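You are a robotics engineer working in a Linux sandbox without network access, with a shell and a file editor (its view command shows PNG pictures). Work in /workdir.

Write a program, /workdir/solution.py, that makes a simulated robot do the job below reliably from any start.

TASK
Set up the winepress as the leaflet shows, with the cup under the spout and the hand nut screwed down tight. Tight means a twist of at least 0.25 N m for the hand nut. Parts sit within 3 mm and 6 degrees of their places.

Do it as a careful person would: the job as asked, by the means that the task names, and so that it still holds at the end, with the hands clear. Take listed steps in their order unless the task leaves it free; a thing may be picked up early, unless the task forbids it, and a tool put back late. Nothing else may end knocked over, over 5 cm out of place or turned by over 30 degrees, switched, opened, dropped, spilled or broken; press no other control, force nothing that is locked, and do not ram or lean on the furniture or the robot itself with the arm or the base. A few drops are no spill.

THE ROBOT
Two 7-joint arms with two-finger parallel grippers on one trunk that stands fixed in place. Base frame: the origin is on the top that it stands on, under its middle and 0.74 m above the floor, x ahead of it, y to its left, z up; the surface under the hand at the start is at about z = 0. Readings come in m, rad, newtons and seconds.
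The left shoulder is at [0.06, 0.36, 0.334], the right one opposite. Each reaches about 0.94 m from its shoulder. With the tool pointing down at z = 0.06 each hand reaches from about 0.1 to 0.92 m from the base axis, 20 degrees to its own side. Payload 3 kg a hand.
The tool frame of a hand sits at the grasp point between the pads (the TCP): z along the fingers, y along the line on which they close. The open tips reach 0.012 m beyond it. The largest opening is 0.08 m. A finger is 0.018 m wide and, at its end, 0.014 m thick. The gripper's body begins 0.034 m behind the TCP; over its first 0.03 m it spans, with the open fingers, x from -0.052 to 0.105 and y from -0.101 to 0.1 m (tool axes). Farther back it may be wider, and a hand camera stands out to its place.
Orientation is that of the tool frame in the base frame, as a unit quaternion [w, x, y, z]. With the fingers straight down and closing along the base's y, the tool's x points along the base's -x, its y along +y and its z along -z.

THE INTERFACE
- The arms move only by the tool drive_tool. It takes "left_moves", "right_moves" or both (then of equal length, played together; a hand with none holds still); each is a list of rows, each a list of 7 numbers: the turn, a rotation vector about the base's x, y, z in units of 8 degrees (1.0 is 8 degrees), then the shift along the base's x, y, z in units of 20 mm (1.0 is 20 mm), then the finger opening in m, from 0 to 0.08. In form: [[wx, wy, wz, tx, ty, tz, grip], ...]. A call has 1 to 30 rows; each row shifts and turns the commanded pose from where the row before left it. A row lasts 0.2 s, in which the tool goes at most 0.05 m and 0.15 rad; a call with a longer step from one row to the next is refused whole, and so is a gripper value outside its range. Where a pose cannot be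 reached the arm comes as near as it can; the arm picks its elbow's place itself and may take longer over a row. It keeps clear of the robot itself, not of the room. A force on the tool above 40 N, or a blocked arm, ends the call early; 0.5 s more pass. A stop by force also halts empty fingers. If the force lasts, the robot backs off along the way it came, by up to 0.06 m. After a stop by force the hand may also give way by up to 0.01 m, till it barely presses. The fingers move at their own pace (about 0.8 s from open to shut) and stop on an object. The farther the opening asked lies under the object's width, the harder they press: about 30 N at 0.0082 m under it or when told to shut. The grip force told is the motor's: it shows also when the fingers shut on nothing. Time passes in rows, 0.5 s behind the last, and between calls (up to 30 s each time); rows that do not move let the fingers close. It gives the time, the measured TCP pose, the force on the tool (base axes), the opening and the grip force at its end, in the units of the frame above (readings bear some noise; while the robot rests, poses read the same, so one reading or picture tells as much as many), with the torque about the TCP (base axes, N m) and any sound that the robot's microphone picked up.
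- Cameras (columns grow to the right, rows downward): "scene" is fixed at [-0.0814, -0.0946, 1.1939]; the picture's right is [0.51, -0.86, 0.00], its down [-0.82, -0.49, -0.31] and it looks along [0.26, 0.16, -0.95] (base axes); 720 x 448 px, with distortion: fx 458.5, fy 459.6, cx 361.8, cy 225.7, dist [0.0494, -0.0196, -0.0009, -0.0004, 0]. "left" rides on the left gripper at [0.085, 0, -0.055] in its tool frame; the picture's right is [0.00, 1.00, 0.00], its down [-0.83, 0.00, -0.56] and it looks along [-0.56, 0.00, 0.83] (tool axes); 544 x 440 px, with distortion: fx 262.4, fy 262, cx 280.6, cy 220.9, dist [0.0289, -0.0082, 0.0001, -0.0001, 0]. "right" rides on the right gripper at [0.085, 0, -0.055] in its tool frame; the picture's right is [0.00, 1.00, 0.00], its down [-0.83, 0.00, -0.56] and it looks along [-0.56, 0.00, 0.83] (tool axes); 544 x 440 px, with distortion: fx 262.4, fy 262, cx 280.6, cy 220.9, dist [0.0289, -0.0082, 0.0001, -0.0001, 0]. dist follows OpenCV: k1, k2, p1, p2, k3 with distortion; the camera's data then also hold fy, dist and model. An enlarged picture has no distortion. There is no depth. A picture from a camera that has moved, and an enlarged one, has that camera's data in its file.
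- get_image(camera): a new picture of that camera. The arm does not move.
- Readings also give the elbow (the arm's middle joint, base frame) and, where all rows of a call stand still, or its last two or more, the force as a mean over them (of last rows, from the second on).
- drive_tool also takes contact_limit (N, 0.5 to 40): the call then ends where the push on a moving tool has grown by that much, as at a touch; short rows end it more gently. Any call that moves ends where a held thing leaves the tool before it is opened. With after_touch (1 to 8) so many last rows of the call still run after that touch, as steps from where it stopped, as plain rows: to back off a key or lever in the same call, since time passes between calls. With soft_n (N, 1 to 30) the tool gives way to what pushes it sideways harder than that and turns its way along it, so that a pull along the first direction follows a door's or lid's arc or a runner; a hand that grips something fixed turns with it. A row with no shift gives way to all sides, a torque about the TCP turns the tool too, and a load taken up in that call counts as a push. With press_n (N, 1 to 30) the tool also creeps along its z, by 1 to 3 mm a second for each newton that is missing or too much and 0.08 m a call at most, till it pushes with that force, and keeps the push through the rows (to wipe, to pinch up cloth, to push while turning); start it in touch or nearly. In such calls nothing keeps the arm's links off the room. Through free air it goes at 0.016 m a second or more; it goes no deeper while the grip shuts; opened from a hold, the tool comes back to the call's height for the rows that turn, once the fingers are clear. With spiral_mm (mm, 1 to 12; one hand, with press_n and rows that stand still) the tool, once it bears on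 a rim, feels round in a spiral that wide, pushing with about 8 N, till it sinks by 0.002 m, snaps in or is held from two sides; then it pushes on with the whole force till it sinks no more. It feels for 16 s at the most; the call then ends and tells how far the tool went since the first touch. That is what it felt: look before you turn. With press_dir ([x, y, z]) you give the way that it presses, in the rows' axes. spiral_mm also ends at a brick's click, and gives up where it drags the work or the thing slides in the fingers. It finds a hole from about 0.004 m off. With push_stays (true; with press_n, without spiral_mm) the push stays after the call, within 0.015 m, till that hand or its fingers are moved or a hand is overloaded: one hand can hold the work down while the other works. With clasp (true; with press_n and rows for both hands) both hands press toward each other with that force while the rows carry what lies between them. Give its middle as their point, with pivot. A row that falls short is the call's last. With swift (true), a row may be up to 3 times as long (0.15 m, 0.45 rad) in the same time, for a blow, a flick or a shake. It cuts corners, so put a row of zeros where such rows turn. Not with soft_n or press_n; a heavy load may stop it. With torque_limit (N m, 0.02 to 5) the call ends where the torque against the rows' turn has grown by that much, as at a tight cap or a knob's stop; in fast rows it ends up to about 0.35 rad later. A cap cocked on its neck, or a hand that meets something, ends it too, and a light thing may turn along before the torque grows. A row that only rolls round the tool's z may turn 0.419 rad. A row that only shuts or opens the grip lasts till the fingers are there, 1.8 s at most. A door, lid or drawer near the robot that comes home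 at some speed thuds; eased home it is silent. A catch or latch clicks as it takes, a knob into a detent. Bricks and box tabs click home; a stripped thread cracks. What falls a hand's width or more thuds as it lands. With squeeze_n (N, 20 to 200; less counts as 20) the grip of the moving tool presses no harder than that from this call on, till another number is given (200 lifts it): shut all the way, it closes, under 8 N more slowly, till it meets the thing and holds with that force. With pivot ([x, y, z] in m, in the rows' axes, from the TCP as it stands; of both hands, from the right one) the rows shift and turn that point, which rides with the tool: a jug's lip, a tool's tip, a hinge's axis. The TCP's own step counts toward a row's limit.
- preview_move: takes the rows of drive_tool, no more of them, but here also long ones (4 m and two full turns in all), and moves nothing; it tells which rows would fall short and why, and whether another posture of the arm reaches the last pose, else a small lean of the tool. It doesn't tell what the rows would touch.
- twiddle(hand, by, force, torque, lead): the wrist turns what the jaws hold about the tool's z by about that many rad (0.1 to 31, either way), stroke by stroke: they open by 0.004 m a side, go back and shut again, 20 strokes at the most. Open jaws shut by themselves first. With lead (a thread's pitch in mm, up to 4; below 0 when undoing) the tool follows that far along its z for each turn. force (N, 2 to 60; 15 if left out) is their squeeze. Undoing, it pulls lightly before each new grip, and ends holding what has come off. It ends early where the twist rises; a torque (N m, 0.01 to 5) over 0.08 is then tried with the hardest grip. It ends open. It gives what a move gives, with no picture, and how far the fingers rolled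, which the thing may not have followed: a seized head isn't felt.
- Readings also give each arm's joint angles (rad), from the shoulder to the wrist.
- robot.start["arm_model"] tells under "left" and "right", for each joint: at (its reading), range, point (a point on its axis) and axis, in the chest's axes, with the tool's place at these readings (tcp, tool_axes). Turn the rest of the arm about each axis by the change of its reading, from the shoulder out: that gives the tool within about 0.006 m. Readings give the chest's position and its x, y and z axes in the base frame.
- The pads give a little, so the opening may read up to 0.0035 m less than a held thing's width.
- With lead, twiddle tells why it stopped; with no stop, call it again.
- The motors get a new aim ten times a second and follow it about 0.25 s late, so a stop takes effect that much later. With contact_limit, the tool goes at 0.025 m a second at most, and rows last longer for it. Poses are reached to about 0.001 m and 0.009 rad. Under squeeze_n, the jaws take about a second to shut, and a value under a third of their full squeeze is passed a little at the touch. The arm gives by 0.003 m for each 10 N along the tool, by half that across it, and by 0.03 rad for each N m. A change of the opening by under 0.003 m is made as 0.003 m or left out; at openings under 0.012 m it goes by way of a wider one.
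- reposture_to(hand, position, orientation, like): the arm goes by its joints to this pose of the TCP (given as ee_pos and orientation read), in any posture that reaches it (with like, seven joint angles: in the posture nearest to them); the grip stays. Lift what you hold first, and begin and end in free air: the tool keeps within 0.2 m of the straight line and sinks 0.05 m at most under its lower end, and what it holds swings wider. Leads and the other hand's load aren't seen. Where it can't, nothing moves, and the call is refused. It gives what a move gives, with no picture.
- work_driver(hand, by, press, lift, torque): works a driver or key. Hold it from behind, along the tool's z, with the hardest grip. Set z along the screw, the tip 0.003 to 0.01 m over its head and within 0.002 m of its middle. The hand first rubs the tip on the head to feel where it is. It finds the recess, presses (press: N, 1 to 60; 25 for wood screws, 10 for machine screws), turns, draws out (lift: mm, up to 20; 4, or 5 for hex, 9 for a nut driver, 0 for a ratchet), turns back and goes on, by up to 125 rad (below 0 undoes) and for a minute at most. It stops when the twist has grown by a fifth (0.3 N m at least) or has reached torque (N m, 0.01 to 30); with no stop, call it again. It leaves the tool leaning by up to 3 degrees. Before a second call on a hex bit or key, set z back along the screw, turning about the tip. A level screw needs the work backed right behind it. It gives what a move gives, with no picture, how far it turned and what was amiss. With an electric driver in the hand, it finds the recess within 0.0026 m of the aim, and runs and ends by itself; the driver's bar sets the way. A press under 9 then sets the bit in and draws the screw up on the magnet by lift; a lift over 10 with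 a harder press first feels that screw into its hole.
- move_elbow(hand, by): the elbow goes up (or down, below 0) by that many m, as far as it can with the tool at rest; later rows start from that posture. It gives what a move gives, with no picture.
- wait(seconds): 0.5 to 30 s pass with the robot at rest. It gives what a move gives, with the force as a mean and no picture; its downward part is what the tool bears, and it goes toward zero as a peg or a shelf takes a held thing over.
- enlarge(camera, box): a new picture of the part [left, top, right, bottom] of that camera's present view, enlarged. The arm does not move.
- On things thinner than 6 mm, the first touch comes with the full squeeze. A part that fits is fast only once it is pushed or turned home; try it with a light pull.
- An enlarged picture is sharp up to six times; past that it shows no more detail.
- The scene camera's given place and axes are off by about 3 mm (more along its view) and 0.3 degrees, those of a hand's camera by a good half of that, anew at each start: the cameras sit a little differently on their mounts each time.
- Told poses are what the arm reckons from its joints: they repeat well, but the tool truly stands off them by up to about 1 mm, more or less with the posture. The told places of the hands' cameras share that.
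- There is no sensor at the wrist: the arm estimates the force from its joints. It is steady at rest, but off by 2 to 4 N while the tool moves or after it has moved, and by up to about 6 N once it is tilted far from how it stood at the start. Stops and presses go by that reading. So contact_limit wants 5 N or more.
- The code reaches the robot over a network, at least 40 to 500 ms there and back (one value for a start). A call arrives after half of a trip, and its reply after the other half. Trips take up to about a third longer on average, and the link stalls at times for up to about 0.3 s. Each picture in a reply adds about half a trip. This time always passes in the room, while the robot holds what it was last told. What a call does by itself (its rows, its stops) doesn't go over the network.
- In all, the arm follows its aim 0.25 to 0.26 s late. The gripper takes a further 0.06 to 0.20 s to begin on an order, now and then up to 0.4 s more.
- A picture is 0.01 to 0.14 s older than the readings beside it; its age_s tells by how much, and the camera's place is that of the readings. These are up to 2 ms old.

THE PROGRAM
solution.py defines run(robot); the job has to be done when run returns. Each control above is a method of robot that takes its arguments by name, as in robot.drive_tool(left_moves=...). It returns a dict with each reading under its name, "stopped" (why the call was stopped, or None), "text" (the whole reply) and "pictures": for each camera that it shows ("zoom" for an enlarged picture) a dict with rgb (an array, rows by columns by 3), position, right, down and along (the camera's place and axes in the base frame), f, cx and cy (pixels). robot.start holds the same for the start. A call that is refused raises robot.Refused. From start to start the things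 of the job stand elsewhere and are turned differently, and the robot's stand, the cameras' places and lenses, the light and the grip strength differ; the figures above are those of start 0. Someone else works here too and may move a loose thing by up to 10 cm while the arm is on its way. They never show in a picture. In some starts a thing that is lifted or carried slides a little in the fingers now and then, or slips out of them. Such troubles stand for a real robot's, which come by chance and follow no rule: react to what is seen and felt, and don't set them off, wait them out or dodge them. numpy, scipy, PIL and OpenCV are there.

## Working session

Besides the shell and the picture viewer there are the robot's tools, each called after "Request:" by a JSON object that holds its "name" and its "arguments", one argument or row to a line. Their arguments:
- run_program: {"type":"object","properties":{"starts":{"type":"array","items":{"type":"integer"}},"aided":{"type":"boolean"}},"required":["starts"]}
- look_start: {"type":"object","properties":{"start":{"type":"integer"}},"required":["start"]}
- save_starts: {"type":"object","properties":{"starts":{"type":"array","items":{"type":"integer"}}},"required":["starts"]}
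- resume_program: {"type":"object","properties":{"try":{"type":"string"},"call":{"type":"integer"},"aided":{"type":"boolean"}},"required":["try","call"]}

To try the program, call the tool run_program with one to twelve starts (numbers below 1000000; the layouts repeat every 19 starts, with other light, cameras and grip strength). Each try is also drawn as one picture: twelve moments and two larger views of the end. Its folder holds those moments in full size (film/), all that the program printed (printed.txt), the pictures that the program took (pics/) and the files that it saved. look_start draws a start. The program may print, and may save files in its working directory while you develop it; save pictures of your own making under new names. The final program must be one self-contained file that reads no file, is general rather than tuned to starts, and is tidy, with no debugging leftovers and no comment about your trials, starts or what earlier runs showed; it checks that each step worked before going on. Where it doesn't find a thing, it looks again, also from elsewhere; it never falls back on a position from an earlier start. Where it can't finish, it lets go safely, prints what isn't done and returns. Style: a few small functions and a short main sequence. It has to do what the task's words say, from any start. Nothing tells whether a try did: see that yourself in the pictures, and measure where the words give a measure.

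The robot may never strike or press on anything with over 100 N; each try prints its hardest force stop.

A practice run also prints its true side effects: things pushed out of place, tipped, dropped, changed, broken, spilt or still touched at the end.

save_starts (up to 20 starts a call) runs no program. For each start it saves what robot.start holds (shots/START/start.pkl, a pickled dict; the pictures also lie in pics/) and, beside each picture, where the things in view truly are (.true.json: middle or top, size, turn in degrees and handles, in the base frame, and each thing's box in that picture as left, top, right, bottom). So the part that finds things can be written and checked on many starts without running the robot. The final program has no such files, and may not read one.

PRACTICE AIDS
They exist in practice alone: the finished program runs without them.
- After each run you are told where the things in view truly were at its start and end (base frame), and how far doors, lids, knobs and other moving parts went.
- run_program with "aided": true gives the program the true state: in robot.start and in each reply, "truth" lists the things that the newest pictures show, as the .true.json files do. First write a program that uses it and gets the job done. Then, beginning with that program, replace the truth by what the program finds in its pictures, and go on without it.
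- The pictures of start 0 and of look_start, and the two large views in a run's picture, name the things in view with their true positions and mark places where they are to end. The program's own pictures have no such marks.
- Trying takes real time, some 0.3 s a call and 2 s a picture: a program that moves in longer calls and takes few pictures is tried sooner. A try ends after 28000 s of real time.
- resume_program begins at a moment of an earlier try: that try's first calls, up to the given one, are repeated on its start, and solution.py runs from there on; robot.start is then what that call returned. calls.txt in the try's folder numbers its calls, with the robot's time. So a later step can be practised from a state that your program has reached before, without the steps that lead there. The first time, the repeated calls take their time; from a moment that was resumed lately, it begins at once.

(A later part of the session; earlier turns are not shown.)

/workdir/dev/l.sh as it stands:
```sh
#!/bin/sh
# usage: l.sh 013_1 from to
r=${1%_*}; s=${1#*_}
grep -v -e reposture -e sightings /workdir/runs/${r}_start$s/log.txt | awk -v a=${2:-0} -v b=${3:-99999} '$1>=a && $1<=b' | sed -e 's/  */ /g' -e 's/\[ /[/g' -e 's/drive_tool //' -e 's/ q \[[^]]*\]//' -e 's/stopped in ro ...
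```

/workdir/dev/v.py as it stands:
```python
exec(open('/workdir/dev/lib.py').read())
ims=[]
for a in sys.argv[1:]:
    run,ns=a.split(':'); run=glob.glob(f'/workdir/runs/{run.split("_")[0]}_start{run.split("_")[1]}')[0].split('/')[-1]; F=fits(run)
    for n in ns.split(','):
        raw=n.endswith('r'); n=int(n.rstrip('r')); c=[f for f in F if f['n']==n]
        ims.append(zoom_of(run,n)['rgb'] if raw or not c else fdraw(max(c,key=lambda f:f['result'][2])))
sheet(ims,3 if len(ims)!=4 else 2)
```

Request:
{"name": "run_program", "arguments": {
  "starts": [0,5,12],
  "aided": true
}}

```text
start 0: the program ran to its end; ended at 496 s after 227 calls; force stops 0; side effects: none; picture: runs/020_start0/film.png
truly, at the start (base frame, m): half board middle [0.229, 0.327, 0.015], turned 161.0 degrees; notched block middle [0.237, -0.387, 0.013], turned 15.0 degrees; notched block middle [0.174, -0.176, 0.013], turned -133.0 degrees; half board middle [0.395, 0.409, 0.015], turned -84.0 degrees; notched block middle [0.186, -0.008, 0.013], turned -121.0 degrees; notched block middle [0.313, -0.257, 0.013], turned -47.0 degrees; pressure plate middle [0.501, 0.234, 0.011], turned -69.0 degrees; thick washer middle [0.505, 0.411, 0.012], turned -87.0 degrees; enamel cup middle [0.642, 0.068, 0.02], turned 127.0 degrees; hand nut middle [0.183, 0.176, 0.012], turned -128.0 degrees; peg rest middle [0.505, 0.411, 0.007], turned -87.0 degrees; leaflet middle [0.694, 0.404, 0.133], turned -86.0 degrees
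truly, at the end (base frame, m): 
flipped cup
upright cup 0.413468604959747
flipped hand nut
upright hand nut 0.0

start 5: the program ran to its end; ended at 402 s after 198 calls; force stops 0; side effects: none; picture: runs/020_start5/film.png
truly, at the start (base frame, m): half board middle [0.387, 0.395, 0.015], turned 150.0 degrees; notched block middle [0.129, 0.125, 0.013], turned -83.0 degrees; notched block middle [0.33, -0.341, 0.013], turned 66.0 degrees; half board middle [0.485, 0.222, 0.015], turned -165.0 degrees; notched block middle [0.074, -0.123, 0.013], turned -30.0 degrees; notched block middle [0.199, -0.23, 0.013], turned 54.0 degrees; pressure plate middle [0.418, -0.127, 0.011], turned 107.0 degrees; thick washer middle [0.584, 0.155, 0.012], turned -166.0 degrees; enamel cup middle [0.328, -0.219, 0.02], turned -168.0 degrees; hand nut middle [0.698, 0.278, 0.012], turned 22.0 degrees; leaflet middle [0.749, 0.083, 0.133], turned -137.0 degrees; peg rest middle [0.584, 0.155, 0.007], turned -166.0 degrees
truly, at the end (base frame, m): 
flip: the cup slipped out of the left hand
failed cup 
flip: the cup slipped out of the left hand
flip: the hand nut is no longer where it was
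flip: the hand nut slipped out of the left hand
failed hand nut flip: too many tries

start 12: the program ran to its end; ended at 558 s after 293 calls; force stops 0; side effects: none; picture: runs/020_start12/film.png
truly, at the start (base frame, m): half board middle [0.181, 0.273, 0.015], turned 173.0 degrees; notched block middle [0.182, 0.097, 0.013], turned 92.0 degrees; notched block middle [0.239, -0.013, 0.013], turned -106.0 degrees; half board middle [0.359, 0.455, 0.015], turned -84.0 degrees; notched block middle [0.42, -0.269, 0.013], turned 91.0 degrees; notched block middle [0.403, -0.122, 0.013], turned -131.0 degrees; pressure plate middle [0.486, 0.583, 0.011], turned 136.0 degrees; thick washer middle [0.457, 0.395, 0.012], turned -102.0 degrees; enamel cup middle [0.186, -0.142, 0.02], turned 0.0 degrees; leaflet middle [0.673, 0.406, 0.133], turned -94.0 degrees; peg rest middle [0.457, 0.395, 0.007], turned -102.0 degrees
truly, at the end (base frame, m): half board middle [0.181, 0.273, 0.015], turned 173.0 degrees; notched block middle [0.182, 0.097, 0.013], turned 92.0 degrees; notched block middle [0.239, -0.013, 0.013], turned -106.0 degrees; half board middle [0.359, 0.455, 0.015], turned -84.0 degrees; notched block middle [0.42, -0.269, 0.013], turned 91.0 degrees; notched block middle [0.403, -0.122, 0.013], turned -131.0 degrees; pressure plate middle [0.486, 0.583, 0.011], turned 136.0 degrees; thick washer middle [0.457, 0.395, 0.012], turned -102.0 degrees; enamel cup middle [0.539, -0.249, 0.02], turned 97.0 degrees; hand nut middle [0.64, -0.048, 0.012], turned 0.0 degrees
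flipped cup
upright cup 0.4329199009116809
flip: the hand nut slipped out of the left hand
flip: the hand nut is no longer where it was
failed hand nut flip: too many tries
```

```bash
cd /workdir && for s in 0 5 12; do echo == $s; grep -n "> \|SLIP\|! \|FLIP\| load \|fit pick\|fit scan \(CUP\|NUT\) 0.[789]" runs/020_start$s/log.txt | grep -v "> scan" | cut -d: -f2- | cut -c1-170 | head -48; done
```

```text
== 0
  42   72.7   fit scan NUT 0.96 [184.6 176.5  -0.    0.   -0.   52.3] moved [ 0.3  0.4 -0. ] truth-est [-1.6 -0.5  0. ] yaw -128.0 tilt 0
  48   72.7   fit scan CUP 0.97 [643.9  68.1  -0.1   0.   -0.   -9.5] moved [ 0.5  0.4 -0.1] truth-est [-1.9 -0.1  0.7] yaw 127.0 tilt 0
  48   72.7   fit scan CUP 0.74 [ 631.1   77.6   56.9 -174.3   73.   148.9] moved [-8.9  6.6 18. ] truth-est [ -4.    1.6 -31.3] yaw 127.0 tilt 0
  48   72.7   fit scan CUP 0.74 [ 632.1   76.9   55.4 -137.1   66.1 -171.5] moved [-9.5  7.1 18.9] truth-est [ -4.9   2.3 -29.6] yaw 127.0 tilt 0
  48   72.7   fit scan CUP 0.74 [631.6  77.2  56.1 141.3  67.9 102.1] moved [-9.3  6.9 18.7] truth-est [ -4.5   1.9 -30.4] yaw 127.0 tilt 0
  48   72.7   fit scan CUP 0.78 [ 645.7   66.7   38.8 -180.     0.  -171.6] moved [-0.8 -0.6 -0. ] truth-est [-3.7  1.3  0.6] yaw 127.0 tilt 0
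  48   72.7   fit scan CUP 0.77 [ 646.7   66.    37.2  180.    -0.  -171.6] moved [ 1.  -0.7 -1.6] truth-est [-4.7  2.   2.2] yaw 127.0 tilt 0
  48   72.7   fit scan CUP 0.84 [ 643.1   68.7   40.2 -176.     4.3 -172.5] moved [-1.1  0.8  1.5] truth-est [-2.7  0.4 -0.9] yaw 127.0 tilt 0
  48   72.7   fit scan CUP 0.84 [ 642.8   68.8   40.6 -176.2    4.4 -171.4] moved [ 3.4 -2.5 -6. ] truth-est [-2.4  0.3 -1.3] yaw 127.0 tilt 0
  48   72.7   fit scan CUP 0.87 [ 638.9   72.4   47.6 -176.2    1.9 -179.8] moved [-1.5  0.9  0.9] truth-est [ 2.5 -3.1 -8.3] yaw 127.0 tilt 0
  54   97.8  > pick right 1.94
  58  117.0   fit pick CUP 0.98 [639.6  71.1   0.4  -0.   -0.  149.3] moved [ 1.1 -0.6  0.5] truth-est [ 2.4 -3.1  0.2] yaw 127.0 tilt 0
  63  128.6   load [ 13.4  -0.9  21.4 179.9 -28.2 180. ] truth-est [-1.1  0.2 -0.7] yaw 126.0 tilt 0
  63  128.6  > set_down right
  67  137.9   load [ 11.9  -0.1  22.9 179.9 -28.  180. ] truth-est [ 0.6 -1.  -0.3] yaw 178.0 tilt 90
  71  149.8  > pick left 1.91
  79  165.4   fit pick CUP 0.82 [ 635.3 -133.2   28.6 -176.8   90.    95.3] moved [-0.4  1.  -0.1] truth-est [-2.   1.6 -0.6] yaw -5.0 tilt 88
  79  165.4   fit pick CUP 0.87 [ 636.1 -134.5   27.8   -0.5   90.   -90.6] moved [ 0.  -1.7 -0.9] truth-est [-2.1  2.9  0.2] yaw -5.0 tilt 88
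  79  165.4   fit pick CUP 0.93 [ 634.7 -137.1   24.4   -2.1   84.2  -88.9] moved [-0.3 -4.1 -2.4] truth-est [-1.7  5.4  1.7] yaw -5.0 tilt 88
  84  177.2   load [  1.1  -0.9   5.1   0.1 -55.   -0. ] truth-est [-0.6  4.  -1. ] yaw -5.0 tilt 89
  84  177.2  > set_down left
  88  185.0   load [  2.1   1.    5.9   0.1 -55.   -0. ] truth-est [-2.6  0.8  2.7] yaw 49.0 tilt 176
  92  195.9  FLIPPED cup
  99  209.5   fit scan CUP 0.79 [588.  -97.8  -0.   -0.   -0.   34.6] moved [-0.9  0.8 -0. ] truth-est [ 1.  -0.2  0.6] yaw 47.0 tilt 180
  99  209.5   fit scan CUP 0.81 [ 586.7  -97.5   38.8 -180.     0.  -176.7] moved [-0.5 -0.1 -0. ] truth-est [ 2.3 -0.5  0.6] yaw 47.0 tilt 180
  99  209.5   fit scan CUP 0.81 [ 587.1  -97.4   41.7 -180.     0.  -177.2] moved [0.3 0.1 2.9] truth-est [ 1.9 -0.6 -2.3] yaw 47.0 tilt 180
  99  209.5   fit scan CUP 0.89 [ 586.5  -97.8   32.9  179.2    8.9 -177.6] moved [ 2.8  0.  -5.7] truth-est [-0.5 -0.6  6.3] yaw 47.0 tilt 180
  99  209.5   fit scan CUP 0.71 [ 589.9  -97.3   44.2 -172.6  -14.  -177.7] moved [-1.5 -2.5 -1.7] truth-est [ 3.7  2.  -5.6] yaw 47.0 tilt 180
  99  209.5   fit scan CUP 0.81 [ 588.1  -97.8   57.6 -169.    -0.7 -177.6] moved [ 1.2 -4.  11.3] truth-est [  0.9   3.5 -18.6] yaw 47.0 tilt 180
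  99  209.5   fit scan CUP 0.85 [ 586.5  -97.3   39.2 -178.8    4.5  178. ] moved [ 1.1 -0.2 -7.5] truth-est [ 1.  -0.3  0.2] yaw 47.0 tilt 180
  99  209.5   fit scan CUP 0.89 [ 586.4  -98.1   39.   179.4    4.7 -172.5] moved [ 1.2 -0.2 -7.6] truth-est [ 1.  -0.4  0.3] yaw 47.0 tilt 180
  99  209.5  > fetch cup under the spout
  99  209.5   > shift_part
  99  209.5    > pick left 1.91
 108  233.3     fit pick CUP 0.77 [ 589.3  -98.1   41.  -177.5    4.  -140. ] moved [ 1.1 -0.3 -0. ] truth-est [-1.9 -0.1 -1.7] yaw 47.0 tilt 180
 108  233.3     fit pick CUP 0.95 [ 587.6 -100.6   35.5 -177.5    4.  -120.1] moved [-1.9 -2.  -5.5] truth-est [-0.   1.9  3.8] yaw 47.0 tilt 180
 113  246.3     load [  5.   -1.    2.6   0.  -55.    0. ] truth-est [-2.3  1.7  2.5] yaw 48.0 tilt 179
 113  246.3    > set_down left
 117  255.6     load [  1.6  -0.1   3.8   0.1 -55.1   0. ] truth-est [ 1.3  6.  -1.3] yaw 159.0 tilt 93
 121  267.0  > fetch cup under the spout
 121  267.0   > shift_part
 121  267.0    > pick left 1.91
 126  275.4     fit pick CUP 0.86 [ 606.   -79.    28.6   -0.3   90.  -119. ] moved [-0.5  0.4 -0.1] truth-est [-1.7  1.   0.4] yaw 147.0 tilt 88
 131  287.3     load [ 12.2   0.9  24.5 179.9 -35.  180. ] truth-est [-2.2 -0.6  0.2] yaw 149.0 tilt 89
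 131  287.3    > set_down left
 135  295.1     load [  13.    -0.1   23.5 -180.   -35.  -180. ] truth-est [-1.6 -0.1  0.6] yaw 76.0 tilt 1
 139  307.5  > fetch cup under the spout
 139  307.5   > pick left 1.93
== 5
  45   76.5   fit scan NUT 0.91 [697.2 279.1   0.   -0.   -0.   21.9] moved [0.4 0.6 0. ] truth-est [ 0.8 -1.1 -0. ] yaw 22.0 tilt 0
  46   76.5   fit scan NUT 0.92 [697.2 279.    0.   -0.   -0.   21.8] moved [0.5 0.6 0. ] truth-est [ 0.8 -1.  -0. ] yaw 22.0 tilt 0
  53   76.5   fit scan CUP 0.96 [ 326.9 -220.    -0.    -0.     0.    -0. ] moved [ 0.7  0.3 -0. ] truth-est [1.1 1.  0.6] yaw -168.0 tilt 0
  60  103.8  > pick left 1.94
  67  121.7   fit pick CUP 0.94 [ 325.8 -218.1    0.3    0.    -0.   134.5] moved [0.6 0.2 0.3] truth-est [ 2.2 -0.9  0.3] yaw -168.0 tilt 0
  72  132.6   load [  11.8    0.7   22.2 -179.7  -28.3  180. ] truth-est [ 1.3  1.2 -0.7] yaw -167.0 tilt 1
  72  132.6  > set_down left
  75  141.8   SLIP reposture_to [589.4 394.3  89.2 179.5 -61.6  90.9] the cup slipped out of the left hand
  75  141.8   ! set_down the cup slipped out of the left hand
  75  141.8  > recover
  77  142.7    ! look_at_load the cup does not show in the hand
  77  142.7   > set_down left
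  78  146.7    SLIP reposture_to [569.7 416.7 101.  170.1 -49.7 177.9] the cup slipped out of the left hand
  78  146.7    ! set_down the cup slipped out of the left hand
  79  150.2  SLIP reposture_to [ 527.3  461.4  540.7 -180.   -17.8  166.4] the cup slipped out of the left hand
  80  152.6  SLIP reposture_to [395.6 266.7 407.1 180.  -34.  160. ] the cup slipped out of the left hand
  81  156.5  SLIP reposture_to [196.  402.  795.8 168.   11.4 150.4] the cup slipped out of the left hand
  82  159.9  SLIP reposture_to [ 354.8  194.7  636.4 -177.    -8.1  125.9] the cup slipped out of the left hand
  83  163.0  SLIP reposture_to [195.7 401.5 795.6 168.1  11.8 150.1] the cup slipped out of the left hand
  92  178.6  SLIP reposture_to [ 459.7  399.9  671.9 -175.1   -7.4  164.8] the cup slipped out of the left hand
  93  182.4  SLIP reposture_to [ 279.4  574.5  407.   180.   -33.8 -140. ] the cup slipped out of the left hand
  94  185.8  SLIP reposture_to [194.7 401.3 795.7 167.7  11.7 150.3] the cup slipped out of the left hand
  95  189.5  SLIP reposture_to [443.4 363.2 631.3 169.9  -4.2  66.1] the cup slipped out of the left hand
  96  192.8  SLIP reposture_to [194.8 401.6 796.  167.6  11.6 150.2] the cup slipped out of the left hand
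  97  196.8  SLIP reposture_to [418.  156.  640.2 169.9  -4.4  36.2] the cup slipped out of the left hand
  98  200.4  SLIP reposture_to [194.5 401.9 795.9 167.9  11.5 150.2] the cup slipped out of the left hand
 105  217.0  SLIP reposture_to [532.6 413.7 672.  169.9  -3.8  76.3] the cup slipped out of the left hand
 106  220.4  SLIP reposture_to [ 375.5  655.2  374.4 -179.9   -5.3   40.2] the cup slipped out of the left hand
 106  220.4  > pick left 1.99
 107  224.2   SLIP reposture_to [594.3 531.5 241.1 163.3  -0.1 105.6] the cup slipped out of the left hand
 107  224.2   ! pick the cup slipped out of the left hand
 107  224.2  > recover
 108  225.1  > pick left 1.99
 112  231.3   fit pick NUT 0.93 [696.4 278.9   0.4  -0.    0.   82.5] moved [-0.8 -0.1  0.4] truth-est [ 1.6 -0.9 -0.4] yaw 22.0 tilt 0
 117  242.0   load [   7.8    0.2   18.3 -151.9   -0.3   89.9] truth-est [ 2.7 -0.7 -0.7] yaw 22.0 tilt 1
 117  242.0  > set_down left
 121  248.2   load [   7.4    0.1   18.5 -151.9   -0.3   90. ] truth-est [ 1.8 -0.2 -1. ] yaw -180.0 tilt 90
 126  257.9  > pick left 1.86
 131  264.6   fit pick NUT 0.12 [ 628.5  293.8   25.3   90.     0.  -163.7] moved [-0.5 -1.9 -0. ] 
 131  264.6   fit pick NUT 0.11 [ 629.1  284.9   29.5   90.    -0.  -159.3] moved [-0.3 -9.   4.2] 
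 131  264.6   fit pick NUT 0.12 [ 629.4  289.6   29.8   97.4   -7.3 -152.9] moved [-1.3 -5.2  3. ] 
 131  264.6   fit pick NUT 0.15 [ 628.9  283.    26.4   79.5   -8.  -157.5] moved [-1.  -5.5  1.4] 
 131  264.6   fit pick NUT 0.17 [ 629.   280.1   32.4   95.6  -15.7 -160.6] moved [-1.2 -4.3  2.8] 
 131  264.6   fit pick NUT 0.17 [ 629.2  283.    33.1  101.9   -9.7 -158.8] moved [-1.2 -2.6  2.5] 
 131  264.6   fit pick NUT 0.16 [ 627.5  292.2   29.   100.4    6.2 -155.1] moved [-3.3  9.  -2.1] 
 131  264.6   fit pick NUT 0.11 [ 626.5  291.5   25.4   87.    16.5 -161.7] moved [-3.2  5.4 -1.8] 
 131  264.6   fit pick NUT 0.19 [ 628.   283.8   20.5   67.2    8.1 -165.7] moved [-0.6 -9.3 -0.7] 
 131  264.6   ! pick the hand nut is no longer where it was
== 12
  44   64.6   fit scan NUT 0.95 [141.4 497.2  -0.   -0.   -0.    8.5] moved [ 0.5  0.6 -0. ] truth-est [-2.4  0.8  0. ] yaw 68.0 tilt 0
  52   64.6   fit scan CUP 0.84 [ 195.5 -125.6   55.5 -170.5   87.5   77.4] moved [ 8.7 21.9 26. ] truth-est [ -2.3   1.5 -34.7] yaw 0.0 tilt 0
  52   64.6   fit scan CUP 0.83 [ 195.7 -125.3   55.8  -97.3   70.9  151. ] moved [ 8.6 21.6 25.7] truth-est [ -2.4   1.2 -35. ] yaw 0.0 tilt 0
  52   64.6   fit scan CUP 0.83 [ 196.2 -124.    57.2 -100.7   78.9  147.4] moved [ 8.3 20.8 25. ] truth-est [ -2.9  -0.1 -36.5] yaw 0.0 tilt 0
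  52   64.6   fit scan CUP 0.84 [ 196.3 -123.7   57.5  113.4   84.9    1.3] moved [ 8.3 20.8 25. ] truth-est [ -3.   -0.3 -36.8] yaw 0.0 tilt 0
  52   64.6   fit scan CUP 0.84 [ 195.7 -125.3   55.8   98.    72.5  -14.5] moved [ 8.7 21.9 26. ] truth-est [ -2.4   1.2 -35. ] yaw 0.0 tilt 0
  52   64.6   fit scan CUP 0.83 [ 195.9 -124.5   56.6  101.    78.3  -11.2] moved [ 7.6 19.2 23.2] truth-est [ -2.7   0.5 -35.8] yaw 0.0 tilt 0
  52   64.6   fit scan CUP 0.84 [ 196.  -124.4   56.8 -106.2   82.1  141.9] moved [ 7.5 19.  23.1] truth-est [ -2.7   0.4 -36. ] yaw 0.0 tilt 0
  57   93.3   fit scan CUP 0.94 [ 187.7 -141.8   -0.1    0.     0.     7.3] moved [-0.3  0.1 -0.1] truth-est [-1.7 -0.2  0.7] yaw 0.0 tilt 0
  57   93.3   fit scan CUP 0.74 [ 186.2 -140.6   38.8  180.    -0.   170.9] moved [-0.6  0.2 -0. ] truth-est [-0.2 -1.4  0.6] yaw 0.0 tilt 0
  57   93.3   fit scan CUP 0.74 [ 185.5 -140.1   36.9  180.    -0.   169.7] moved [-0.7  0.6 -1.9] truth-est [ 0.5 -1.9  2.5] yaw 0.0 tilt 0
  57   93.3   fit scan CUP 0.82 [ 190.5 -144.1   45.6  177.    -5.2  173.4] moved [ 2.6 -2.2  6.9] truth-est [-2.9  0.9 -6.3] yaw 0.0 tilt 0
  57   93.3   fit scan CUP 0.83 [ 190.8 -144.2   46.2  176.7   -5.1  176.7] moved [ 0.1 -0.1 -0.4] truth-est [-3.1  1.  -6.9] yaw 0.0 tilt 0
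  57   93.3   fit scan CUP 0.83 [ 190.6 -144.2   45.9  177.4   -5.4  169.1] moved [-0.  -0.  -0.6] truth-est [-3.   0.9 -6.6] yaw 0.0 tilt 0
  57   93.3   fit scan CUP 0.83 [ 190.8 -144.2   46.1  177.2   -5.4  172.3] moved [ 0.  -0.1 -0.5] truth-est [-3.1  1.  -6.8] yaw 0.0 tilt 0
  57   93.3   fit scan CUP 0.85 [ 190.6 -144.3   46.1  176.7   -5.1  173.8] moved [ 0.  -0.1 -0.5] truth-est [-3.1  1.  -6.8] yaw 0.0 tilt 0
  57   93.3   fit scan CUP 0.86 [ 191.7 -145.8   50.2  175.9   -2.6  166.9] moved [ 2.2 -1.3  3.6] truth-est [ -5.2   2.2 -10.8] yaw 0.0 tilt 0
  57   93.3   fit scan CUP 0.83 [ 190.7 -144.2   46.1  176.8   -5.1  173.5] moved [ 0.  -0.1 -0.5] truth-est [-3.1  1.  -6.8] yaw 0.0 tilt 0
  57   93.3  > pick left 1.96
  62  104.1   fit pick CUP 0.87 [ 183.9 -141.4    0.3    0.    -0.   137.8] moved [ 1.6 -1.4  0.4] truth-est [ 2.1 -0.6  0.3] yaw 0.0 tilt 0
  67  115.2   load [  17.     0.7   20.3 -179.7  -35.4  180. ] truth-est [-2.5  2.1  0.3] yaw 0.0 tilt 0
  67  115.2  > set_down left
  73  127.4   load [  14.8    0.2   21.8 -179.7  -35.2  180. ] truth-est [-1.7  1.3 -0.7] yaw 59.0 tilt 89
  78  138.4  > pick left 1.97
  85  152.5   fit pick CUP 0.78 [ 256.4 -206.8   28.9    3.7   90.   150.6] moved [0.2 0.2 0.2] truth-est [0.8 1.2 0.1] yaw 58.0 tilt 88
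  85  152.5   fit pick CUP 0.74 [ 257.4 -207.7   29.6    3.    90.   149.3] moved [ 1.1 -0.7  0.7] truth-est [-0.2  2.  -0.6] yaw 58.0 tilt 88
  85  152.5   fit pick CUP 0.89 [ 255.5 -204.    25.4   -7.5   83.8  142.2] moved [-1.3  2.  -1.4] truth-est [ 2.2 -0.7  1.5] yaw 58.0 tilt 88
  90  163.0   load [  2.2   1.1   4.8  -0.  -62.    0. ] truth-est [ 3.4 -0.1 -2.2] yaw 58.0 tilt 90
  90  163.0  > set_down left
  94  171.3   load [ -0.    0.1   5.8   0.  -62.    0. ] truth-est [-2.6  1.   5.2] yaw -46.0 tilt 170
  98  181.1  FLIPPED cup
 109  198.2   fit scan CUP 0.82 [ 244.  -196.3    0.     0.    -0.     4.4] moved [1.6 0.4 0. ] truth-est [-3.  -2.7  0.6] yaw -46.0 tilt 180
 109  198.2   fit scan CUP 0.86 [ 245.6 -189.6    7.5    0.    -0.     6.8] moved [1.6 6.8 7.5] truth-est [-4.6 -9.4 -6.9] yaw -46.0 tilt 180
 109  198.2   fit scan CUP 0.87 [ 245.1 -192.     2.6    4.6   -1.7    2.9] moved [0.6 2.7 2.5] truth-est [-3.6 -5.4 -2. ] yaw -46.0 tilt 180
 109  198.2   fit scan CUP 0.90 [ 245.5 -190.7    2.1    8.7   -3.     3.9] moved [-1.  -4.2 -5. ] truth-est [-3.7 -5.3 -1.3] yaw -46.0 tilt 180
 109  198.2   fit scan CUP 0.88 [ 245.8 -189.     7.     2.5   -1.1    7.8] moved [-0.1 -0.3  0.1] truth-est [-4.6 -9.1 -6.4] yaw -46.0 tilt 180
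 109  198.2   fit scan CUP 0.84 [ 245.9 -189.     7.1    2.1   -1.2    7.3] moved [-0.1 -0.2  0.3] truth-est [-4.6 -9.2 -6.5] yaw -46.0 tilt 180
 109  198.2   fit scan CUP 0.88 [ 246.  -189.1    6.4    3.2   -2.     7.3] moved [-0.2 -0.8 -0.5] truth-est [-4.4 -8.7 -5.8] yaw -46.0 tilt 180
 109  198.2   fit scan CUP 0.88 [ 245.6 -190.6    2.3    8.2   -3.9    7.5] moved [-1.  -4.  -4.8] truth-est [-3.7 -5.5 -1.4] yaw -46.0 tilt 180
 109  198.2   fit scan CUP 0.92 [ 245.4 -190.8    1.9    8.9   -2.7    0.6] moved [-1.1 -4.3 -5.1] truth-est [-3.6 -5.2 -1.1] yaw -46.0 tilt 180
 115  210.9   fit scan CUP 0.86 [ 243.6 -199.1   -0.     0.     0.   -10.3] moved [-0.5 -0.2 -0. ] truth-est [-2.6  0.1  0.6] yaw -46.0 tilt 180
 115  210.9   fit scan CUP 0.89 [ 242.6 -198.5   38.8 -180.    -0.  -170.3] moved [ 0.8 -0.3  0. ] truth-est [-1.6 -0.5  0.6] yaw -46.0 tilt 180
 115  210.9  > fetch cup under the spout
 115  210.9   > shift_part
 115  210.9    > pick right 1.93
 118  218.1     fit pick CUP 0.91 [ 241.4 -198.3   38.8 -180.    -0.  -136.6] moved [ 0.6  0.1 -0. ] truth-est [-0.4 -0.7  0.6] yaw -46.0 tilt 180
 123  228.7     load [  3.7  -0.1   1.7  -0.  -55.1   0. ] truth-est [-0.7 -0.8  5.4] yaw -45.0 tilt 180
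 123  228.7    > set_down right
```

```bash
cd /workdir && dev/l.sh 020_5 68 84 | cut -c1-260 | grep -v " fit "; sed -n 74,82p runs/020_start5/calls.txt | cut -c1-250; dev/l.sh 020_5 118 175 | cut -c1-200 | grep -v " fit \|reposture_to  \[" | head -50; python dev/v.py 020_5:72,77,121,131
```

```text
68 . l [-8.9 9.9 -21.9] g80 [344.9 -233.3 67.5 179.8 28. -40. ] w80.1 F [-0.2 0.9 3.6] 
69 . l [-16.9 13.4 -40.4] g80 [327.8 -220.3 26.4 -179.7 28.2 -40.4] w80.1 F [0. 2.5 2.8] 
70 . l [0. 0. 0.] g0 [327.8 -220.3 26.3 -179.7 28.2 -40.4] w57.0 F [0. 2.5 2.9] 
71 . l [0.2 0.4 60.8] g0 [327.4 -219.3 87.2 179.8 27.9 -40.1] w57.0 F [-1.2 1.2 1. ] 
72 load [11.8 0.7 22.2 -179.7 -28.3 180. ] truth-est [1.3 1.2 -0.7] yaw -167.0 tilt 1
72 > set_down left
75 ! set_down the cup slipped out of the left hand
75 > recover
76 . l [0. 0. 0.] g0 [589.5 394.2 89.1 179.5 -61.6 90.9] w10.0 F [-1. 0.4 4.5] 
77 ! load the cup does not show in the hand
77 > set_down left
78 ! set_down the cup slipped out of the left hand
74 138.6 s reposture_to
75 141.8 s reposture_to
76 142.7 s drive_tool
77 142.9 s enlarge
78 146.7 s reposture_to
79 150.2 s reposture_to
80 152.6 s reposture_to
81 156.5 s reposture_to
82 159.9 s reposture_to
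121 load [7.4 0.1 18.5 -151.9 -0.3 90. ] truth-est [1.8 -0.2 -1. ] yaw -180.0 tilt 90
122 . l [0.8 -0.2 -39.7] g0 [639.3 307.7 68.6 180. -61.8 -90.1] w56.6 F [-0.9 1. 1.2] STOP touch
123 . l [0.9 0.1 -21.1] g0 [639.6 307.7 68. 179.7 -61.8 -89.9] w56.6 F [-0.9 -1.5 -1.5] STOP touch
124 . l [0.6 0.1 -42.5] g0 [640.3 307.4 67.7 179.7 -61.8 -89.9] w56.6 F [0.4 -2. 1. ] STOP touch
125 . l [0. 0. 0.] g69 [639.4 307.7 67.5 180. -61.8 -90.1] w68.7 F [0.4 -2.4 1.5] 
126 . l [0.1 61.7 33.1] g69 [639.3 369.3 100.5 179.7 -61.8 -89.9] w68.7 F [-1.7 -1.8 0.9] 
126 > pick left 1.86
129 . l [0. 0. 0.] g80 [639.9 248.8 85. -179.8 37.1 -89.8] w79.6 F [0.1 1.1 0.5] 
131 ! pick the hand nut is no longer where it was
131 > recover
134 > scan left
137 > shift_part
137 > pick left 1.88
138 . l [0. 0. 0.] g74 [601.1 299.9 407. 180. -33.9 0.1] w73.6 F [-1.1 0.3 -0.6] 
142 . l [-0.4 -0.7 -25.9] g74 [702.8 272.7 63.1 179.5 -10.1 164. ] w73.6 F [-1.9 0.8 2.1] 
143 . l [-7.2 1.9 -43.9] g74 [696.3 274.4 19.1 -179.9 -10.1 164. ] w73.6 F [-0.3 1.1 1.2] 
144 . l [0. 0. 0.] g0 [696.3 274.5 19.1 -180. -10. 164. ] w50.2 F [0.1 1.2 1.2] 
145 SLIP [695.4 274.4 61.1 -179.9 -10. 164. ] the hand nut slipped out of the left hand
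145 ! pick the hand nut slipped out of the left hand
145 ! shift_part the hand nut slipped out of the left hand
145 > recover
146 . l [0. 0. 0.] g0 [695.4 274.4 61.1 -179.9 -10. 164. ] w0.0 F [-0.5 1.9 0. ] 
147 . l [0.2 0.2 18.1] g0 [695.3 274.7 79. -179.9 -10. 164. ] w0.0 F [-0.7 1.6 1.8] 
149 > scan left
151 > shift_part
151 > pick left 1.87
153 . l [0. 0. 0.] g74 [692.8 271.8 87.5 -180. -10.1 156.1] w73.4 F [-0.4 2.3 1.7] 
156 . l [-3.5 2.3 -24.8] g74 [688.8 274.3 62.7 -179.8 -10. 156.6] w73.4 F [-0.8 1.4 2.1] 
157 . l [-7.8 3.2 -43.7] g74 [680.2 277.7 19. 179.7 -10. 156.8] w73.4 F [0.4 1.6 3. ] 
158 . l [0. 0. 0.] g0 [680.4 277.6 19.3 179.7 -10. 156.8] w50.0 F [0.3 1.5 3.1] 
159 . l [0.6 -0.1 59.7] g0 [680.6 278. 78.7 -179.8 -10. 156.1] w49.8 F [-0.1 0.8 -2.2] 
160 load [-2.5 0. 18.1 179.7 9.9 180. ] 
160 > set_down left
166 load [-2.5 -0. 18.1 179.6 9.9 179.9] 
167 . l [1.3 -0.1 -40.1] g0 [539.5 -149.7 37.8 179.8 -9.8 0.1] w49.8 F [-0.1 1.2 -0.2] 
168 . l [-0.2 -0.2 -21.6] g0 [539.5 -149.8 18.7 179.3 -10. -0.1] w49.8 F [0. 1.4 3.7] 
169 . l [0. 0. 0.] g62 [539.4 -149.7 18.8 179.2 -10. -0.1] w61.9 F [0.1 1.1 1. ] 
170 . l [-12.2 1. 68.9] g62 [526.7 -149.1 85.2 179.2 -10. -0.1] w61.9 F [-1.2 2.3 -0.3] 
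170 > shift_part
170 > pick right 2.00
175 . r [0. 0. 0.] g74 [195.5 -401.9 796.1 -167.8 11.4 -150.2] w74.0 F [1.9 1.6 0.7] 
```

View /workdir/runs/020_start5/film.png

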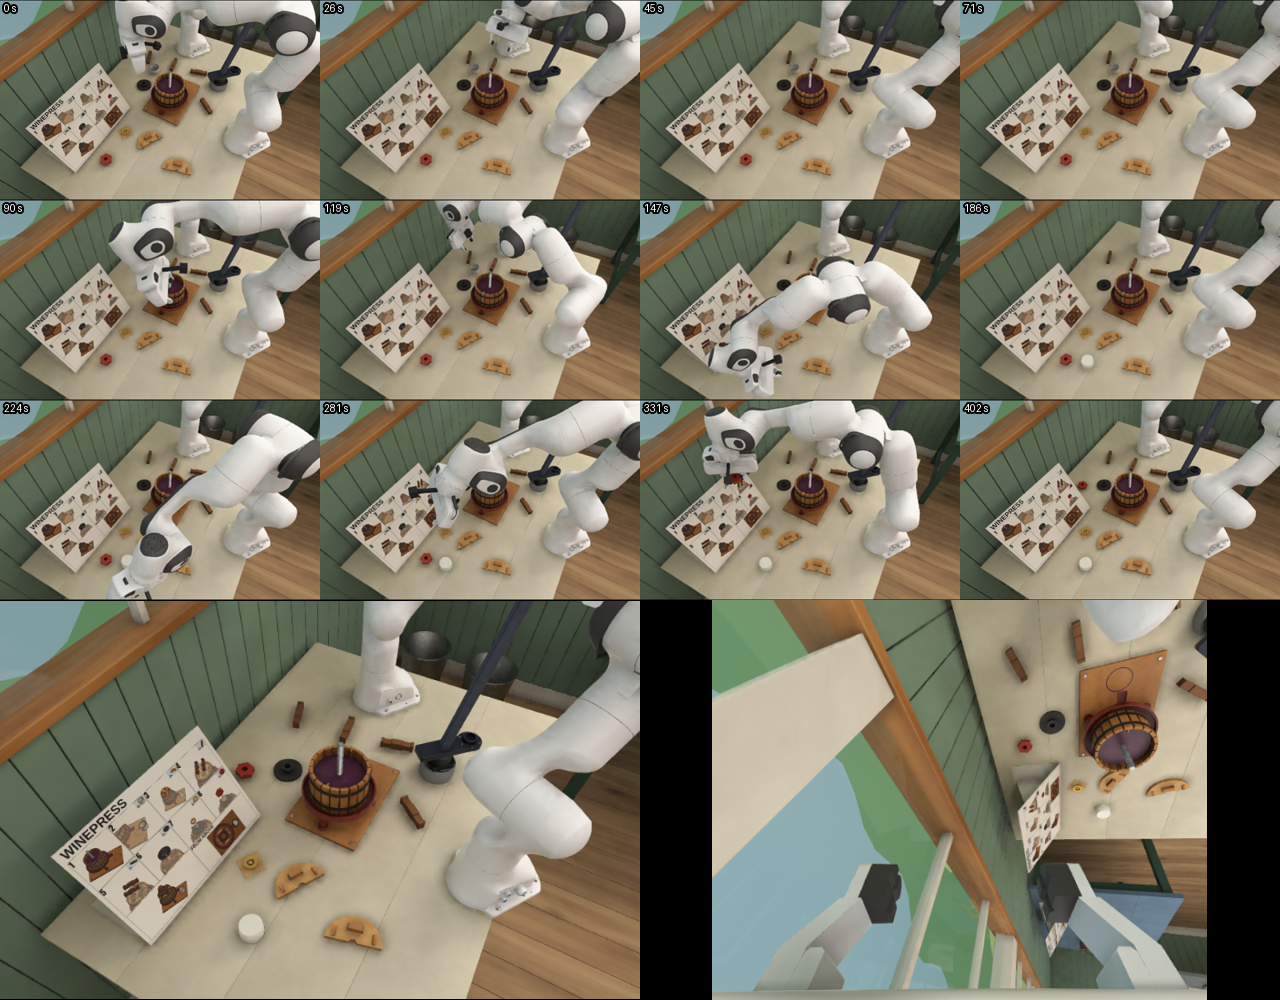

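```bash
cd /workdir && grep -n "> \|SLIP\|! \|FLIP\| load \|STOP\|fit pick NUT 0.[6-9]\|fit scan NUT 0.[789]" runs/020_start12/log.txt | grep -v "> scan" | cut -d: -f2- | cut -c1-170 | awk '$1>150' | head -60; echo;  grep -n "> \|SLIP\|! \|FLIP\| load \|STOP\|fit pick NUT 0.[6-9]\|fit scan NUT 0.[789]" runs/020_start0/log.txt | grep -v "> scan" | cut -d: -f2- | cut -c1-170 | awk '$1>150' | head -40
```

```text
 153  287.1  > fetch cup under the spout
 153  287.1   > pick left 1.90
 165  310.5    load [-17.3   0.1  23.3 180.   44.7 180. ] truth-est [-1.   1.3  0.5] yaw 97.0 tilt 0
 165  310.5  > set_down left
 168  313.1   load [-17.1   0.   23.4 179.9  44.3 179.9] truth-est [-0.5  1.6  0.8] yaw 97.0 tilt 0
 172  322.7  > shift_part
 172  322.7   > pick left 1.37
 178  331.7    fit pick NUT 0.96 [139.9 497.3  -0.1  -0.    0.   68.4] moved [ 0.3  0.1 -0.1] truth-est [-0.9  0.7  0.1] yaw 68.0 tilt 0
 183  341.7    load [-11.5   0.1  16.1 179.9  45.2 179.9] truth-est [-0.6  0.1 -0.5] yaw 68.0 tilt 0
 183  341.7   > set_down left
 188  351.4    load [-11.6   0.   16.  179.7  45.2 179.9] truth-est [-1.3  0.8 -0.6] yaw -90.0 tilt 1
 190  356.4    . l drive_tool [ -0.3  -0.2 -21.5] g0 [590.1  -3.8  19.9 179.3 -45.4  90.4] w50.8 F [-2.5 -0.2  1. ] q [ 0.76  1.1   0.    1.19 -0.55  1.48 -0.58] STOP sto
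 193  363.1  > pick right 1.98
 201  377.8   fit pick NUT 0.95 [588.7   1.    0.1  -0.   -0.  -90.9] moved [0.5 1.  0.1] truth-est [ 0.3  0.  -0.1] yaw -90.0 tilt 0
 206  387.8   load [   7.6   -0.4   18.3 -152.1   -0.2   89.9] truth-est [-0.2 -1.1  0.1] yaw -91.0 tilt 0
 206  387.8  > set_down right
 210  396.5   load [   8.2   -0.6   18.  -152.1   -0.3   90. ] truth-est [ 0.4 -1.  -1.7] yaw 0.0 tilt 90
 212  401.9   . r drive_tool [  1.5  -0.8 -21.3] g0 [641.1 -57.6  28.4 179.4 -61.8  90.3] w56.4 F [-2.1  4.9 -0.2] q [ 0.29  0.84 -0.01  1.78  1.56  1.01  0.59] STOP stop
 215  408.6  > pick left 1.64
 224  423.0   fit pick NUT 0.73 [642.5 -40.7  25.9  90.   -0.    0.2] moved [-1.   0.9  0.6] truth-est [-1.6  1.7  0.1] yaw 0.0 tilt 90
 224  423.0   fit pick NUT 0.73 [642.5 -40.5  26.   90.   -0.    0.1] moved [-0.   0.2  0.1] truth-est [-1.6  1.5 -0. ] yaw 0.0 tilt 90
 224  423.0   fit pick NUT 0.74 [642.5 -40.5  26.6  91.5  -0.1   0.2] moved [-0.   0.2  0.3] truth-est [-1.5  1.5 -0.2] yaw 0.0 tilt 90
 224  423.0   fit pick NUT 0.76 [642.5 -40.5  26.6  91.5  -0.1   0.2] moved [ 0.1 -8.6 -2.7] truth-est [-1.5  1.5 -0.3] yaw 0.0 tilt 90
 224  423.0   fit pick NUT 0.75 [642.5 -40.5  26.6  91.5  -0.1   0.2] moved [ 0.  -4.9 -1.4] truth-est [-1.5  1.5 -0.3] yaw 0.0 tilt 90
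 224  423.0   fit pick NUT 0.74 [642.5 -40.5  26.6  91.5  -0.1   0.2] moved [-0.   0.2  0.3] truth-est [-1.5  1.5 -0.2] yaw 0.0 tilt 90
 224  423.0   fit pick NUT 0.75 [642.5 -40.5  26.6  91.5  -0.1   0.2] moved [ 0.  -4.9 -1.4] truth-est [-1.5  1.5 -0.3] yaw 0.0 tilt 90
 224  423.0   fit pick NUT 0.77 [642.5 -40.5  26.6  91.5  -0.1   0.2] moved [ 0.1 -8.6 -2.6] truth-est [-1.5  1.5 -0.3] yaw 0.0 tilt 90
 224  423.0   fit pick NUT 0.75 [642.5 -40.5  26.6  91.5  -0.1   0.2] moved [ 0.  -3.7 -1. ] truth-est [-1.5  1.5 -0.3] yaw 0.0 tilt 90
 229  433.1   load [  5.1   0.2   0.9 -53.5   0.1  90.3] truth-est [-0.9  1.7 -0.5] yaw 0.0 tilt 90
 229  433.1  > set_down left
 231  439.0   SLIP reposture_to [637.6 -54.6  81.8 179.1 -53.6  61. ] the hand nut slipped out of the left hand
 231  439.0   ! set_down the hand nut slipped out of the left hand
 231  439.0  > recover
 240  453.0   fit scan NUT 0.84 [642.5 -47.1  -0.1  -0.    0.   29.8] moved [ 0.1 -0.6 -0.1] truth-est [-0.5 -0.9  0.1] yaw -30.0 tilt 180
 240  453.0   fit scan NUT 0.97 [642.3 -47.   -6.3   0.    0.   29.8] moved [-0.2  0.1 -6.3] truth-est [-0.3 -1.   6.3] yaw -30.0 tilt 180
 240  453.0   fit scan NUT 0.80 [ 642.3  -47.    24.1 -180.     0.    29.8] moved [-0.  -0.6  0.1] truth-est [-0.3 -1.  -0.1] yaw -30.0 tilt 180
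 240  453.0   fit scan NUT 0.80 [ 642.3  -47.    25.6 -180.     0.    29.8] moved [-0.  -0.   1.5] truth-est [-0.3 -1.  -1.6] yaw -30.0 tilt 180
 240  453.0   fit scan NUT 0.78 [ 642.5  -47.1   25.5 -179.1    0.7   29.9] moved [-0.1  0.   1.5] truth-est [-0.3 -1.  -1.5] yaw -30.0 tilt 180
 240  453.0   fit scan NUT 0.77 [ 642.5  -47.1   25.6 -178.6    0.6   29.9] moved [-0.   0.1 -6. ] truth-est [-0.3 -1.1 -1.6] yaw -30.0 tilt 180
 240  453.0   fit scan NUT 0.77 [ 642.5  -47.    25.7 -179.2    0.8   29.9] moved [-0.   0.1 -6. ] truth-est [-0.3 -1.  -1.7] yaw -30.0 tilt 180
 240  453.0   fit scan NUT 0.82 [ 642.5  -47.    25.7 -179.6    0.7   29.9] moved [ 0.   0.1 -6. ] truth-est [-0.3 -1.  -1.7] yaw -30.0 tilt 180
 240  453.0   fit scan NUT 0.81 [ 642.4  -47.    25.7 -179.6    0.6   29.8] moved [ 0.   0.1 -6. ] truth-est [-0.3 -1.  -1.7] yaw -30.0 tilt 180
 240  453.0   fit scan NUT 0.79 [ 642.5  -47.4   25.6 -177.7   -0.5   29.9] moved [ 0.   0.2 -6. ] truth-est [-0.3 -1.1 -1.7] yaw -30.0 tilt 180
 240  453.0   fit scan NUT 0.77 [ 642.5  -47.4   25.6 -177.6   -0.2   29.9] moved [ 0.   0.2 -6.1] truth-est [-0.3 -1.1 -1.6] yaw -30.0 tilt 180
 240  453.0  > shift_part
 240  453.0   > pick left 2.00
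 248  469.7    fit pick NUT 0.86 [642.6 -48.4  -7.9   0.   -0.  150. ] moved [-6.2  2.1 -7.9] truth-est [-0.6  0.4  7.9] yaw -30.0 tilt 180
 253  479.8    load [  -5.1    0.2   25.  -179.9    0.   180. ] truth-est [-0.4  1.   8.5] yaw -30.0 tilt 180
 253  479.8   > set_down left
 256  483.9    load [  -5.2    0.2   25.1 -179.9    0.1 -180. ] truth-est [-0.6  0.8  8.6] yaw 0.0 tilt 180
 260  493.6  > shift_part
 260  493.6   > pick left 2.00
 264  503.1    fit pick NUT 0.85 [641.7 -48.3  -8.1  -0.   -0.   59.3] moved [ 1.5  3.2 -8.1] truth-est [-0.7  0.3  8.1] yaw -1.0 tilt 180
 264  503.1    fit pick NUT 0.85 [641.8 -48.2  -8.2  -0.   -0.3  59.3] moved [ 1.6  3.3 -8.2] truth-est [-0.7  0.2  8.2] yaw -1.0 tilt 180
 264  503.1    fit pick NUT 0.85 [641.8 -48.2  -8.2  -0.   -0.3  59.3] moved [  2.8   5.3 -11.9] truth-est [-0.7  0.2  8.2] yaw -1.0 tilt 180
 264  503.1    fit pick NUT 0.85 [641.8 -48.2  -8.2  -0.1  -0.3  59.3] moved [  2.8   5.3 -11.9] truth-est [-0.7  0.3  8.2] yaw -1.0 tilt 180
 264  503.1    ! pick the hand nut is no longer where it was
 264  503.1   ! shift_part the hand nut is no longer where it was
 264  503.1  > recover
 271  514.2   fit scan NUT 0.80 [641.4 -47.6  -0.1  -0.   -0.   -0.7] moved [ 1.2  0.6 -0.1] truth-est [-0.4 -0.4  0.1] yaw -1.0 tilt 180

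 152  330.9   load [-18.9   0.2  24.2 180.   44.6 180. ] truth-est [-1.5  0.2  1.1] yaw 76.0 tilt 0
 156  341.9  > pick right 1.19
 164  358.5   fit pick NUT 0.94 [182.2 177.    0.8  -0.1  -0.  -68.4] moved [1.2 0.5 0.8] truth-est [ 0.8 -1.  -0.8] yaw -128.0 tilt 0
 169  370.2   load [   8.1   -0.    18.8 -152.     0.    89.9] truth-est [ 0.2 -1.  -0.5] yaw -128.0 tilt 0
 169  370.2  > set_down right
 175  383.6   load [   7.8    0.    18.9 -152.     0.    89.8] truth-est [ 0.5 -1.1 -0.5] yaw 30.0 tilt 90
 177  389.1   . r drive_tool [  0.   -0.1 -22.3] g0 [ 444.3 -356.6   28.3 -179.7  -62.1  119.7] w56.6 F [-0.1  0.3  0.4] q [-0.15  0.65 -0.14  2.16  0.74  1.38  0.18] STO
 178  390.7   . r drive_tool [-0.2 -0.7 -3. ] g0 [ 444.6 -357.1   28.3 -179.7  -62.1  119.7] w56.6 F [-0.3  0.2 -0.1] q [-0.15  0.65 -0.14  2.16  0.74  1.38  0.18] STOP s
 180  396.0  > pick left 1.99
 189  412.2   fit pick NUT 0.72 [ 436.5 -341.7   25.1   90.     0.    29.9] moved [ 0.7 -2.1 -0.2] truth-est [-1.5  1.1  0.9] yaw 30.0 tilt 90
 189  412.2   fit pick NUT 0.71 [ 436.5 -341.8   25.1   90.     0.    30. ] moved [ 0.4 -0.6 -0.3] truth-est [-1.5  1.2  0.9] yaw 30.0 tilt 90
 189  412.2   fit pick NUT 0.71 [ 436.6 -341.8   25.6   91.6    0.1   30. ] moved [ 0.4 -0.6 -0.1] truth-est [-1.6  1.2  0.7] yaw 30.0 tilt 90
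 189  412.2   fit pick NUT 0.74 [ 436.6 -341.8   25.6   91.6    0.1   30.1] moved [ 5.3 -9.2 -3.4] truth-est [-1.6  1.2  0.7] yaw 30.0 tilt 90
 189  412.2   fit pick NUT 0.73 [ 436.6 -341.8   25.6   91.6    0.1   30.1] moved [ 4.  -7.  -2.5] truth-est [-1.6  1.2  0.7] yaw 30.0 tilt 90
 189  412.2   fit pick NUT 0.73 [ 436.6 -341.8   25.6   91.5    0.1   30. ] moved [ 2.2 -3.8 -1.3] truth-est [-1.6  1.2  0.7] yaw 30.0 tilt 90
 189  412.2   fit pick NUT 0.73 [ 436.6 -341.8   25.6   91.5    0.1   30. ] moved [ 2.2 -3.8 -1.3] truth-est [-1.6  1.2  0.7] yaw 30.0 tilt 90
 189  412.2   fit pick NUT 0.74 [ 436.6 -341.8   25.6   91.5    0.    30. ] moved [ 4.  -7.  -2.5] truth-est [-1.6  1.2  0.7] yaw 30.0 tilt 90
 189  412.2   fit pick NUT 0.74 [ 436.6 -341.8   25.6   91.6    0.1   30. ] moved [ 5.3 -9.2 -3.4] truth-est [-1.6  1.2  0.7] yaw 30.0 tilt 90
 194  424.2   load [  5.1   0.2   1.3 -53.1  -0.1  90. ] truth-est [-1.6  1.6  1. ] yaw 30.0 tilt 90
 194  424.2  > set_down left
 198  432.2   load [  5.1   0.2   1.3 -53.2  -0.   90. ] truth-est [-0.4  1.2  1. ] yaw -150.0 tilt 180
 202  444.2  FLIPPED hand nut
 209  455.9   fit scan NUT 0.88 [ 440.  -347.2   -0.1   -0.     0.    29.9] moved [ 0.4  0.4 -0.1] truth-est [ 0.  -1.8  0.1] yaw -150.0 tilt 180
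 209  455.9   fit scan NUT 0.81 [ 439.8 -347.1   24.1 -180.     0.    29.9] moved [0.2 0.4 0.1] truth-est [ 0.2 -1.9 -0.1] yaw -150.0 tilt 180
 209  455.9   fit scan NUT 0.81 [ 439.8 -347.1   26.  -180.     0.    29.9] moved [-0.  -0.   1.9] truth-est [ 0.2 -1.9 -2. ] yaw -150.0 tilt 180
 209  455.9   fit scan NUT 0.78 [ 440.  -347.1   26.1 -179.     1.2   29.9] moved [-0.1  0.   2. ] truth-est [ 0.3 -1.9 -2.1] yaw -150.0 tilt 180
 209  455.9   fit scan NUT 0.77 [ 440.1 -347.2   26.3 -178.6    1.2   29.9] moved [-0.1  0.1 -5.4] truth-est [ 0.3 -1.9 -2.3] yaw -150.0 tilt 180
 209  455.9   fit scan NUT 0.77 [ 440.1 -347.1   26.3 -179.1    1.5   29.9] moved [-0.1  0.  -5.4] truth-est [ 0.3 -1.9 -2.3] yaw -150.0 tilt 180
 209  455.9   fit scan NUT 0.77 [ 440.  -347.1   26.3 -179.6    1.5   29.9] moved [-0.1  0.  -5.4] truth-est [ 0.3 -1.9 -2.3] yaw -150.0 tilt 180
 209  455.9   fit scan NUT 0.80 [ 440.  -347.1   26.1 -179.3    0.9   29.9] moved [-0.   0.1 -5.5] truth-est [ 0.2 -1.9 -2.2] yaw -150.0 tilt 180
 209  455.9   fit scan NUT 0.78 [ 440.  -347.3   26.3 -178.4    0.2   30. ] moved [-0.   0.1 -5.4] truth-est [ 0.2 -2.  -2.3] yaw -150.0 tilt 180
 209  455.9   fit scan NUT 0.78 [ 440.  -347.3   26.3 -178.2    0.6   29.9] moved [-0.1  0.1 -5.4] truth-est [ 0.2 -2.  -2.3] yaw -150.0 tilt 180
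 209  455.9  > fetch hand nut
 209  455.9   > pick right 1.97
 213  464.6    fit pick NUT 0.62 [ 439.7 -347.3   -0.2   -0.    -0.    29.9] moved [ 1.5 -0.1 -0.1] truth-est [ 0.3 -1.7  0.2] yaw -150.0 tilt 180
 213  464.6    fit pick NUT 0.85 [ 439.7 -347.3   -6.8   -0.    -0.    29.9] moved [ 0.   0.  -6.8] truth-est [ 0.3 -1.7  6.8] yaw -150.0 tilt 180
 213  464.6    fit pick NUT 0.81 [ 440.4 -346.9   -7.4   -0.    -2.    29.9] moved [ 0.4  0.2 -7.4] truth-est [-0.  -1.9  7.4] yaw -150.0 tilt 180
 213  464.6    fit pick NUT 0.86 [ 439.9 -347.1   -7.     0.3   -0.7   30. ] moved [  0.7   0.5 -10.7] truth-est [ 0.2 -1.8  7. ] yaw -150.0 tilt 180
 213  464.6    fit pick NUT 0.85 [ 439.9 -347.2   -6.9    0.    -0.6   29.9] moved [  0.7   0.4 -10.7] truth-est [ 0.2 -1.8  6.9] yaw -150.0 tilt 180
 213  464.6    fit pick NUT 0.85 [ 439.9 -347.2   -6.9   -0.2   -0.6   29.9] moved [  0.8   0.4 -10.7] truth-est [ 0.2 -1.7  6.9] yaw -150.0 tilt 180
```

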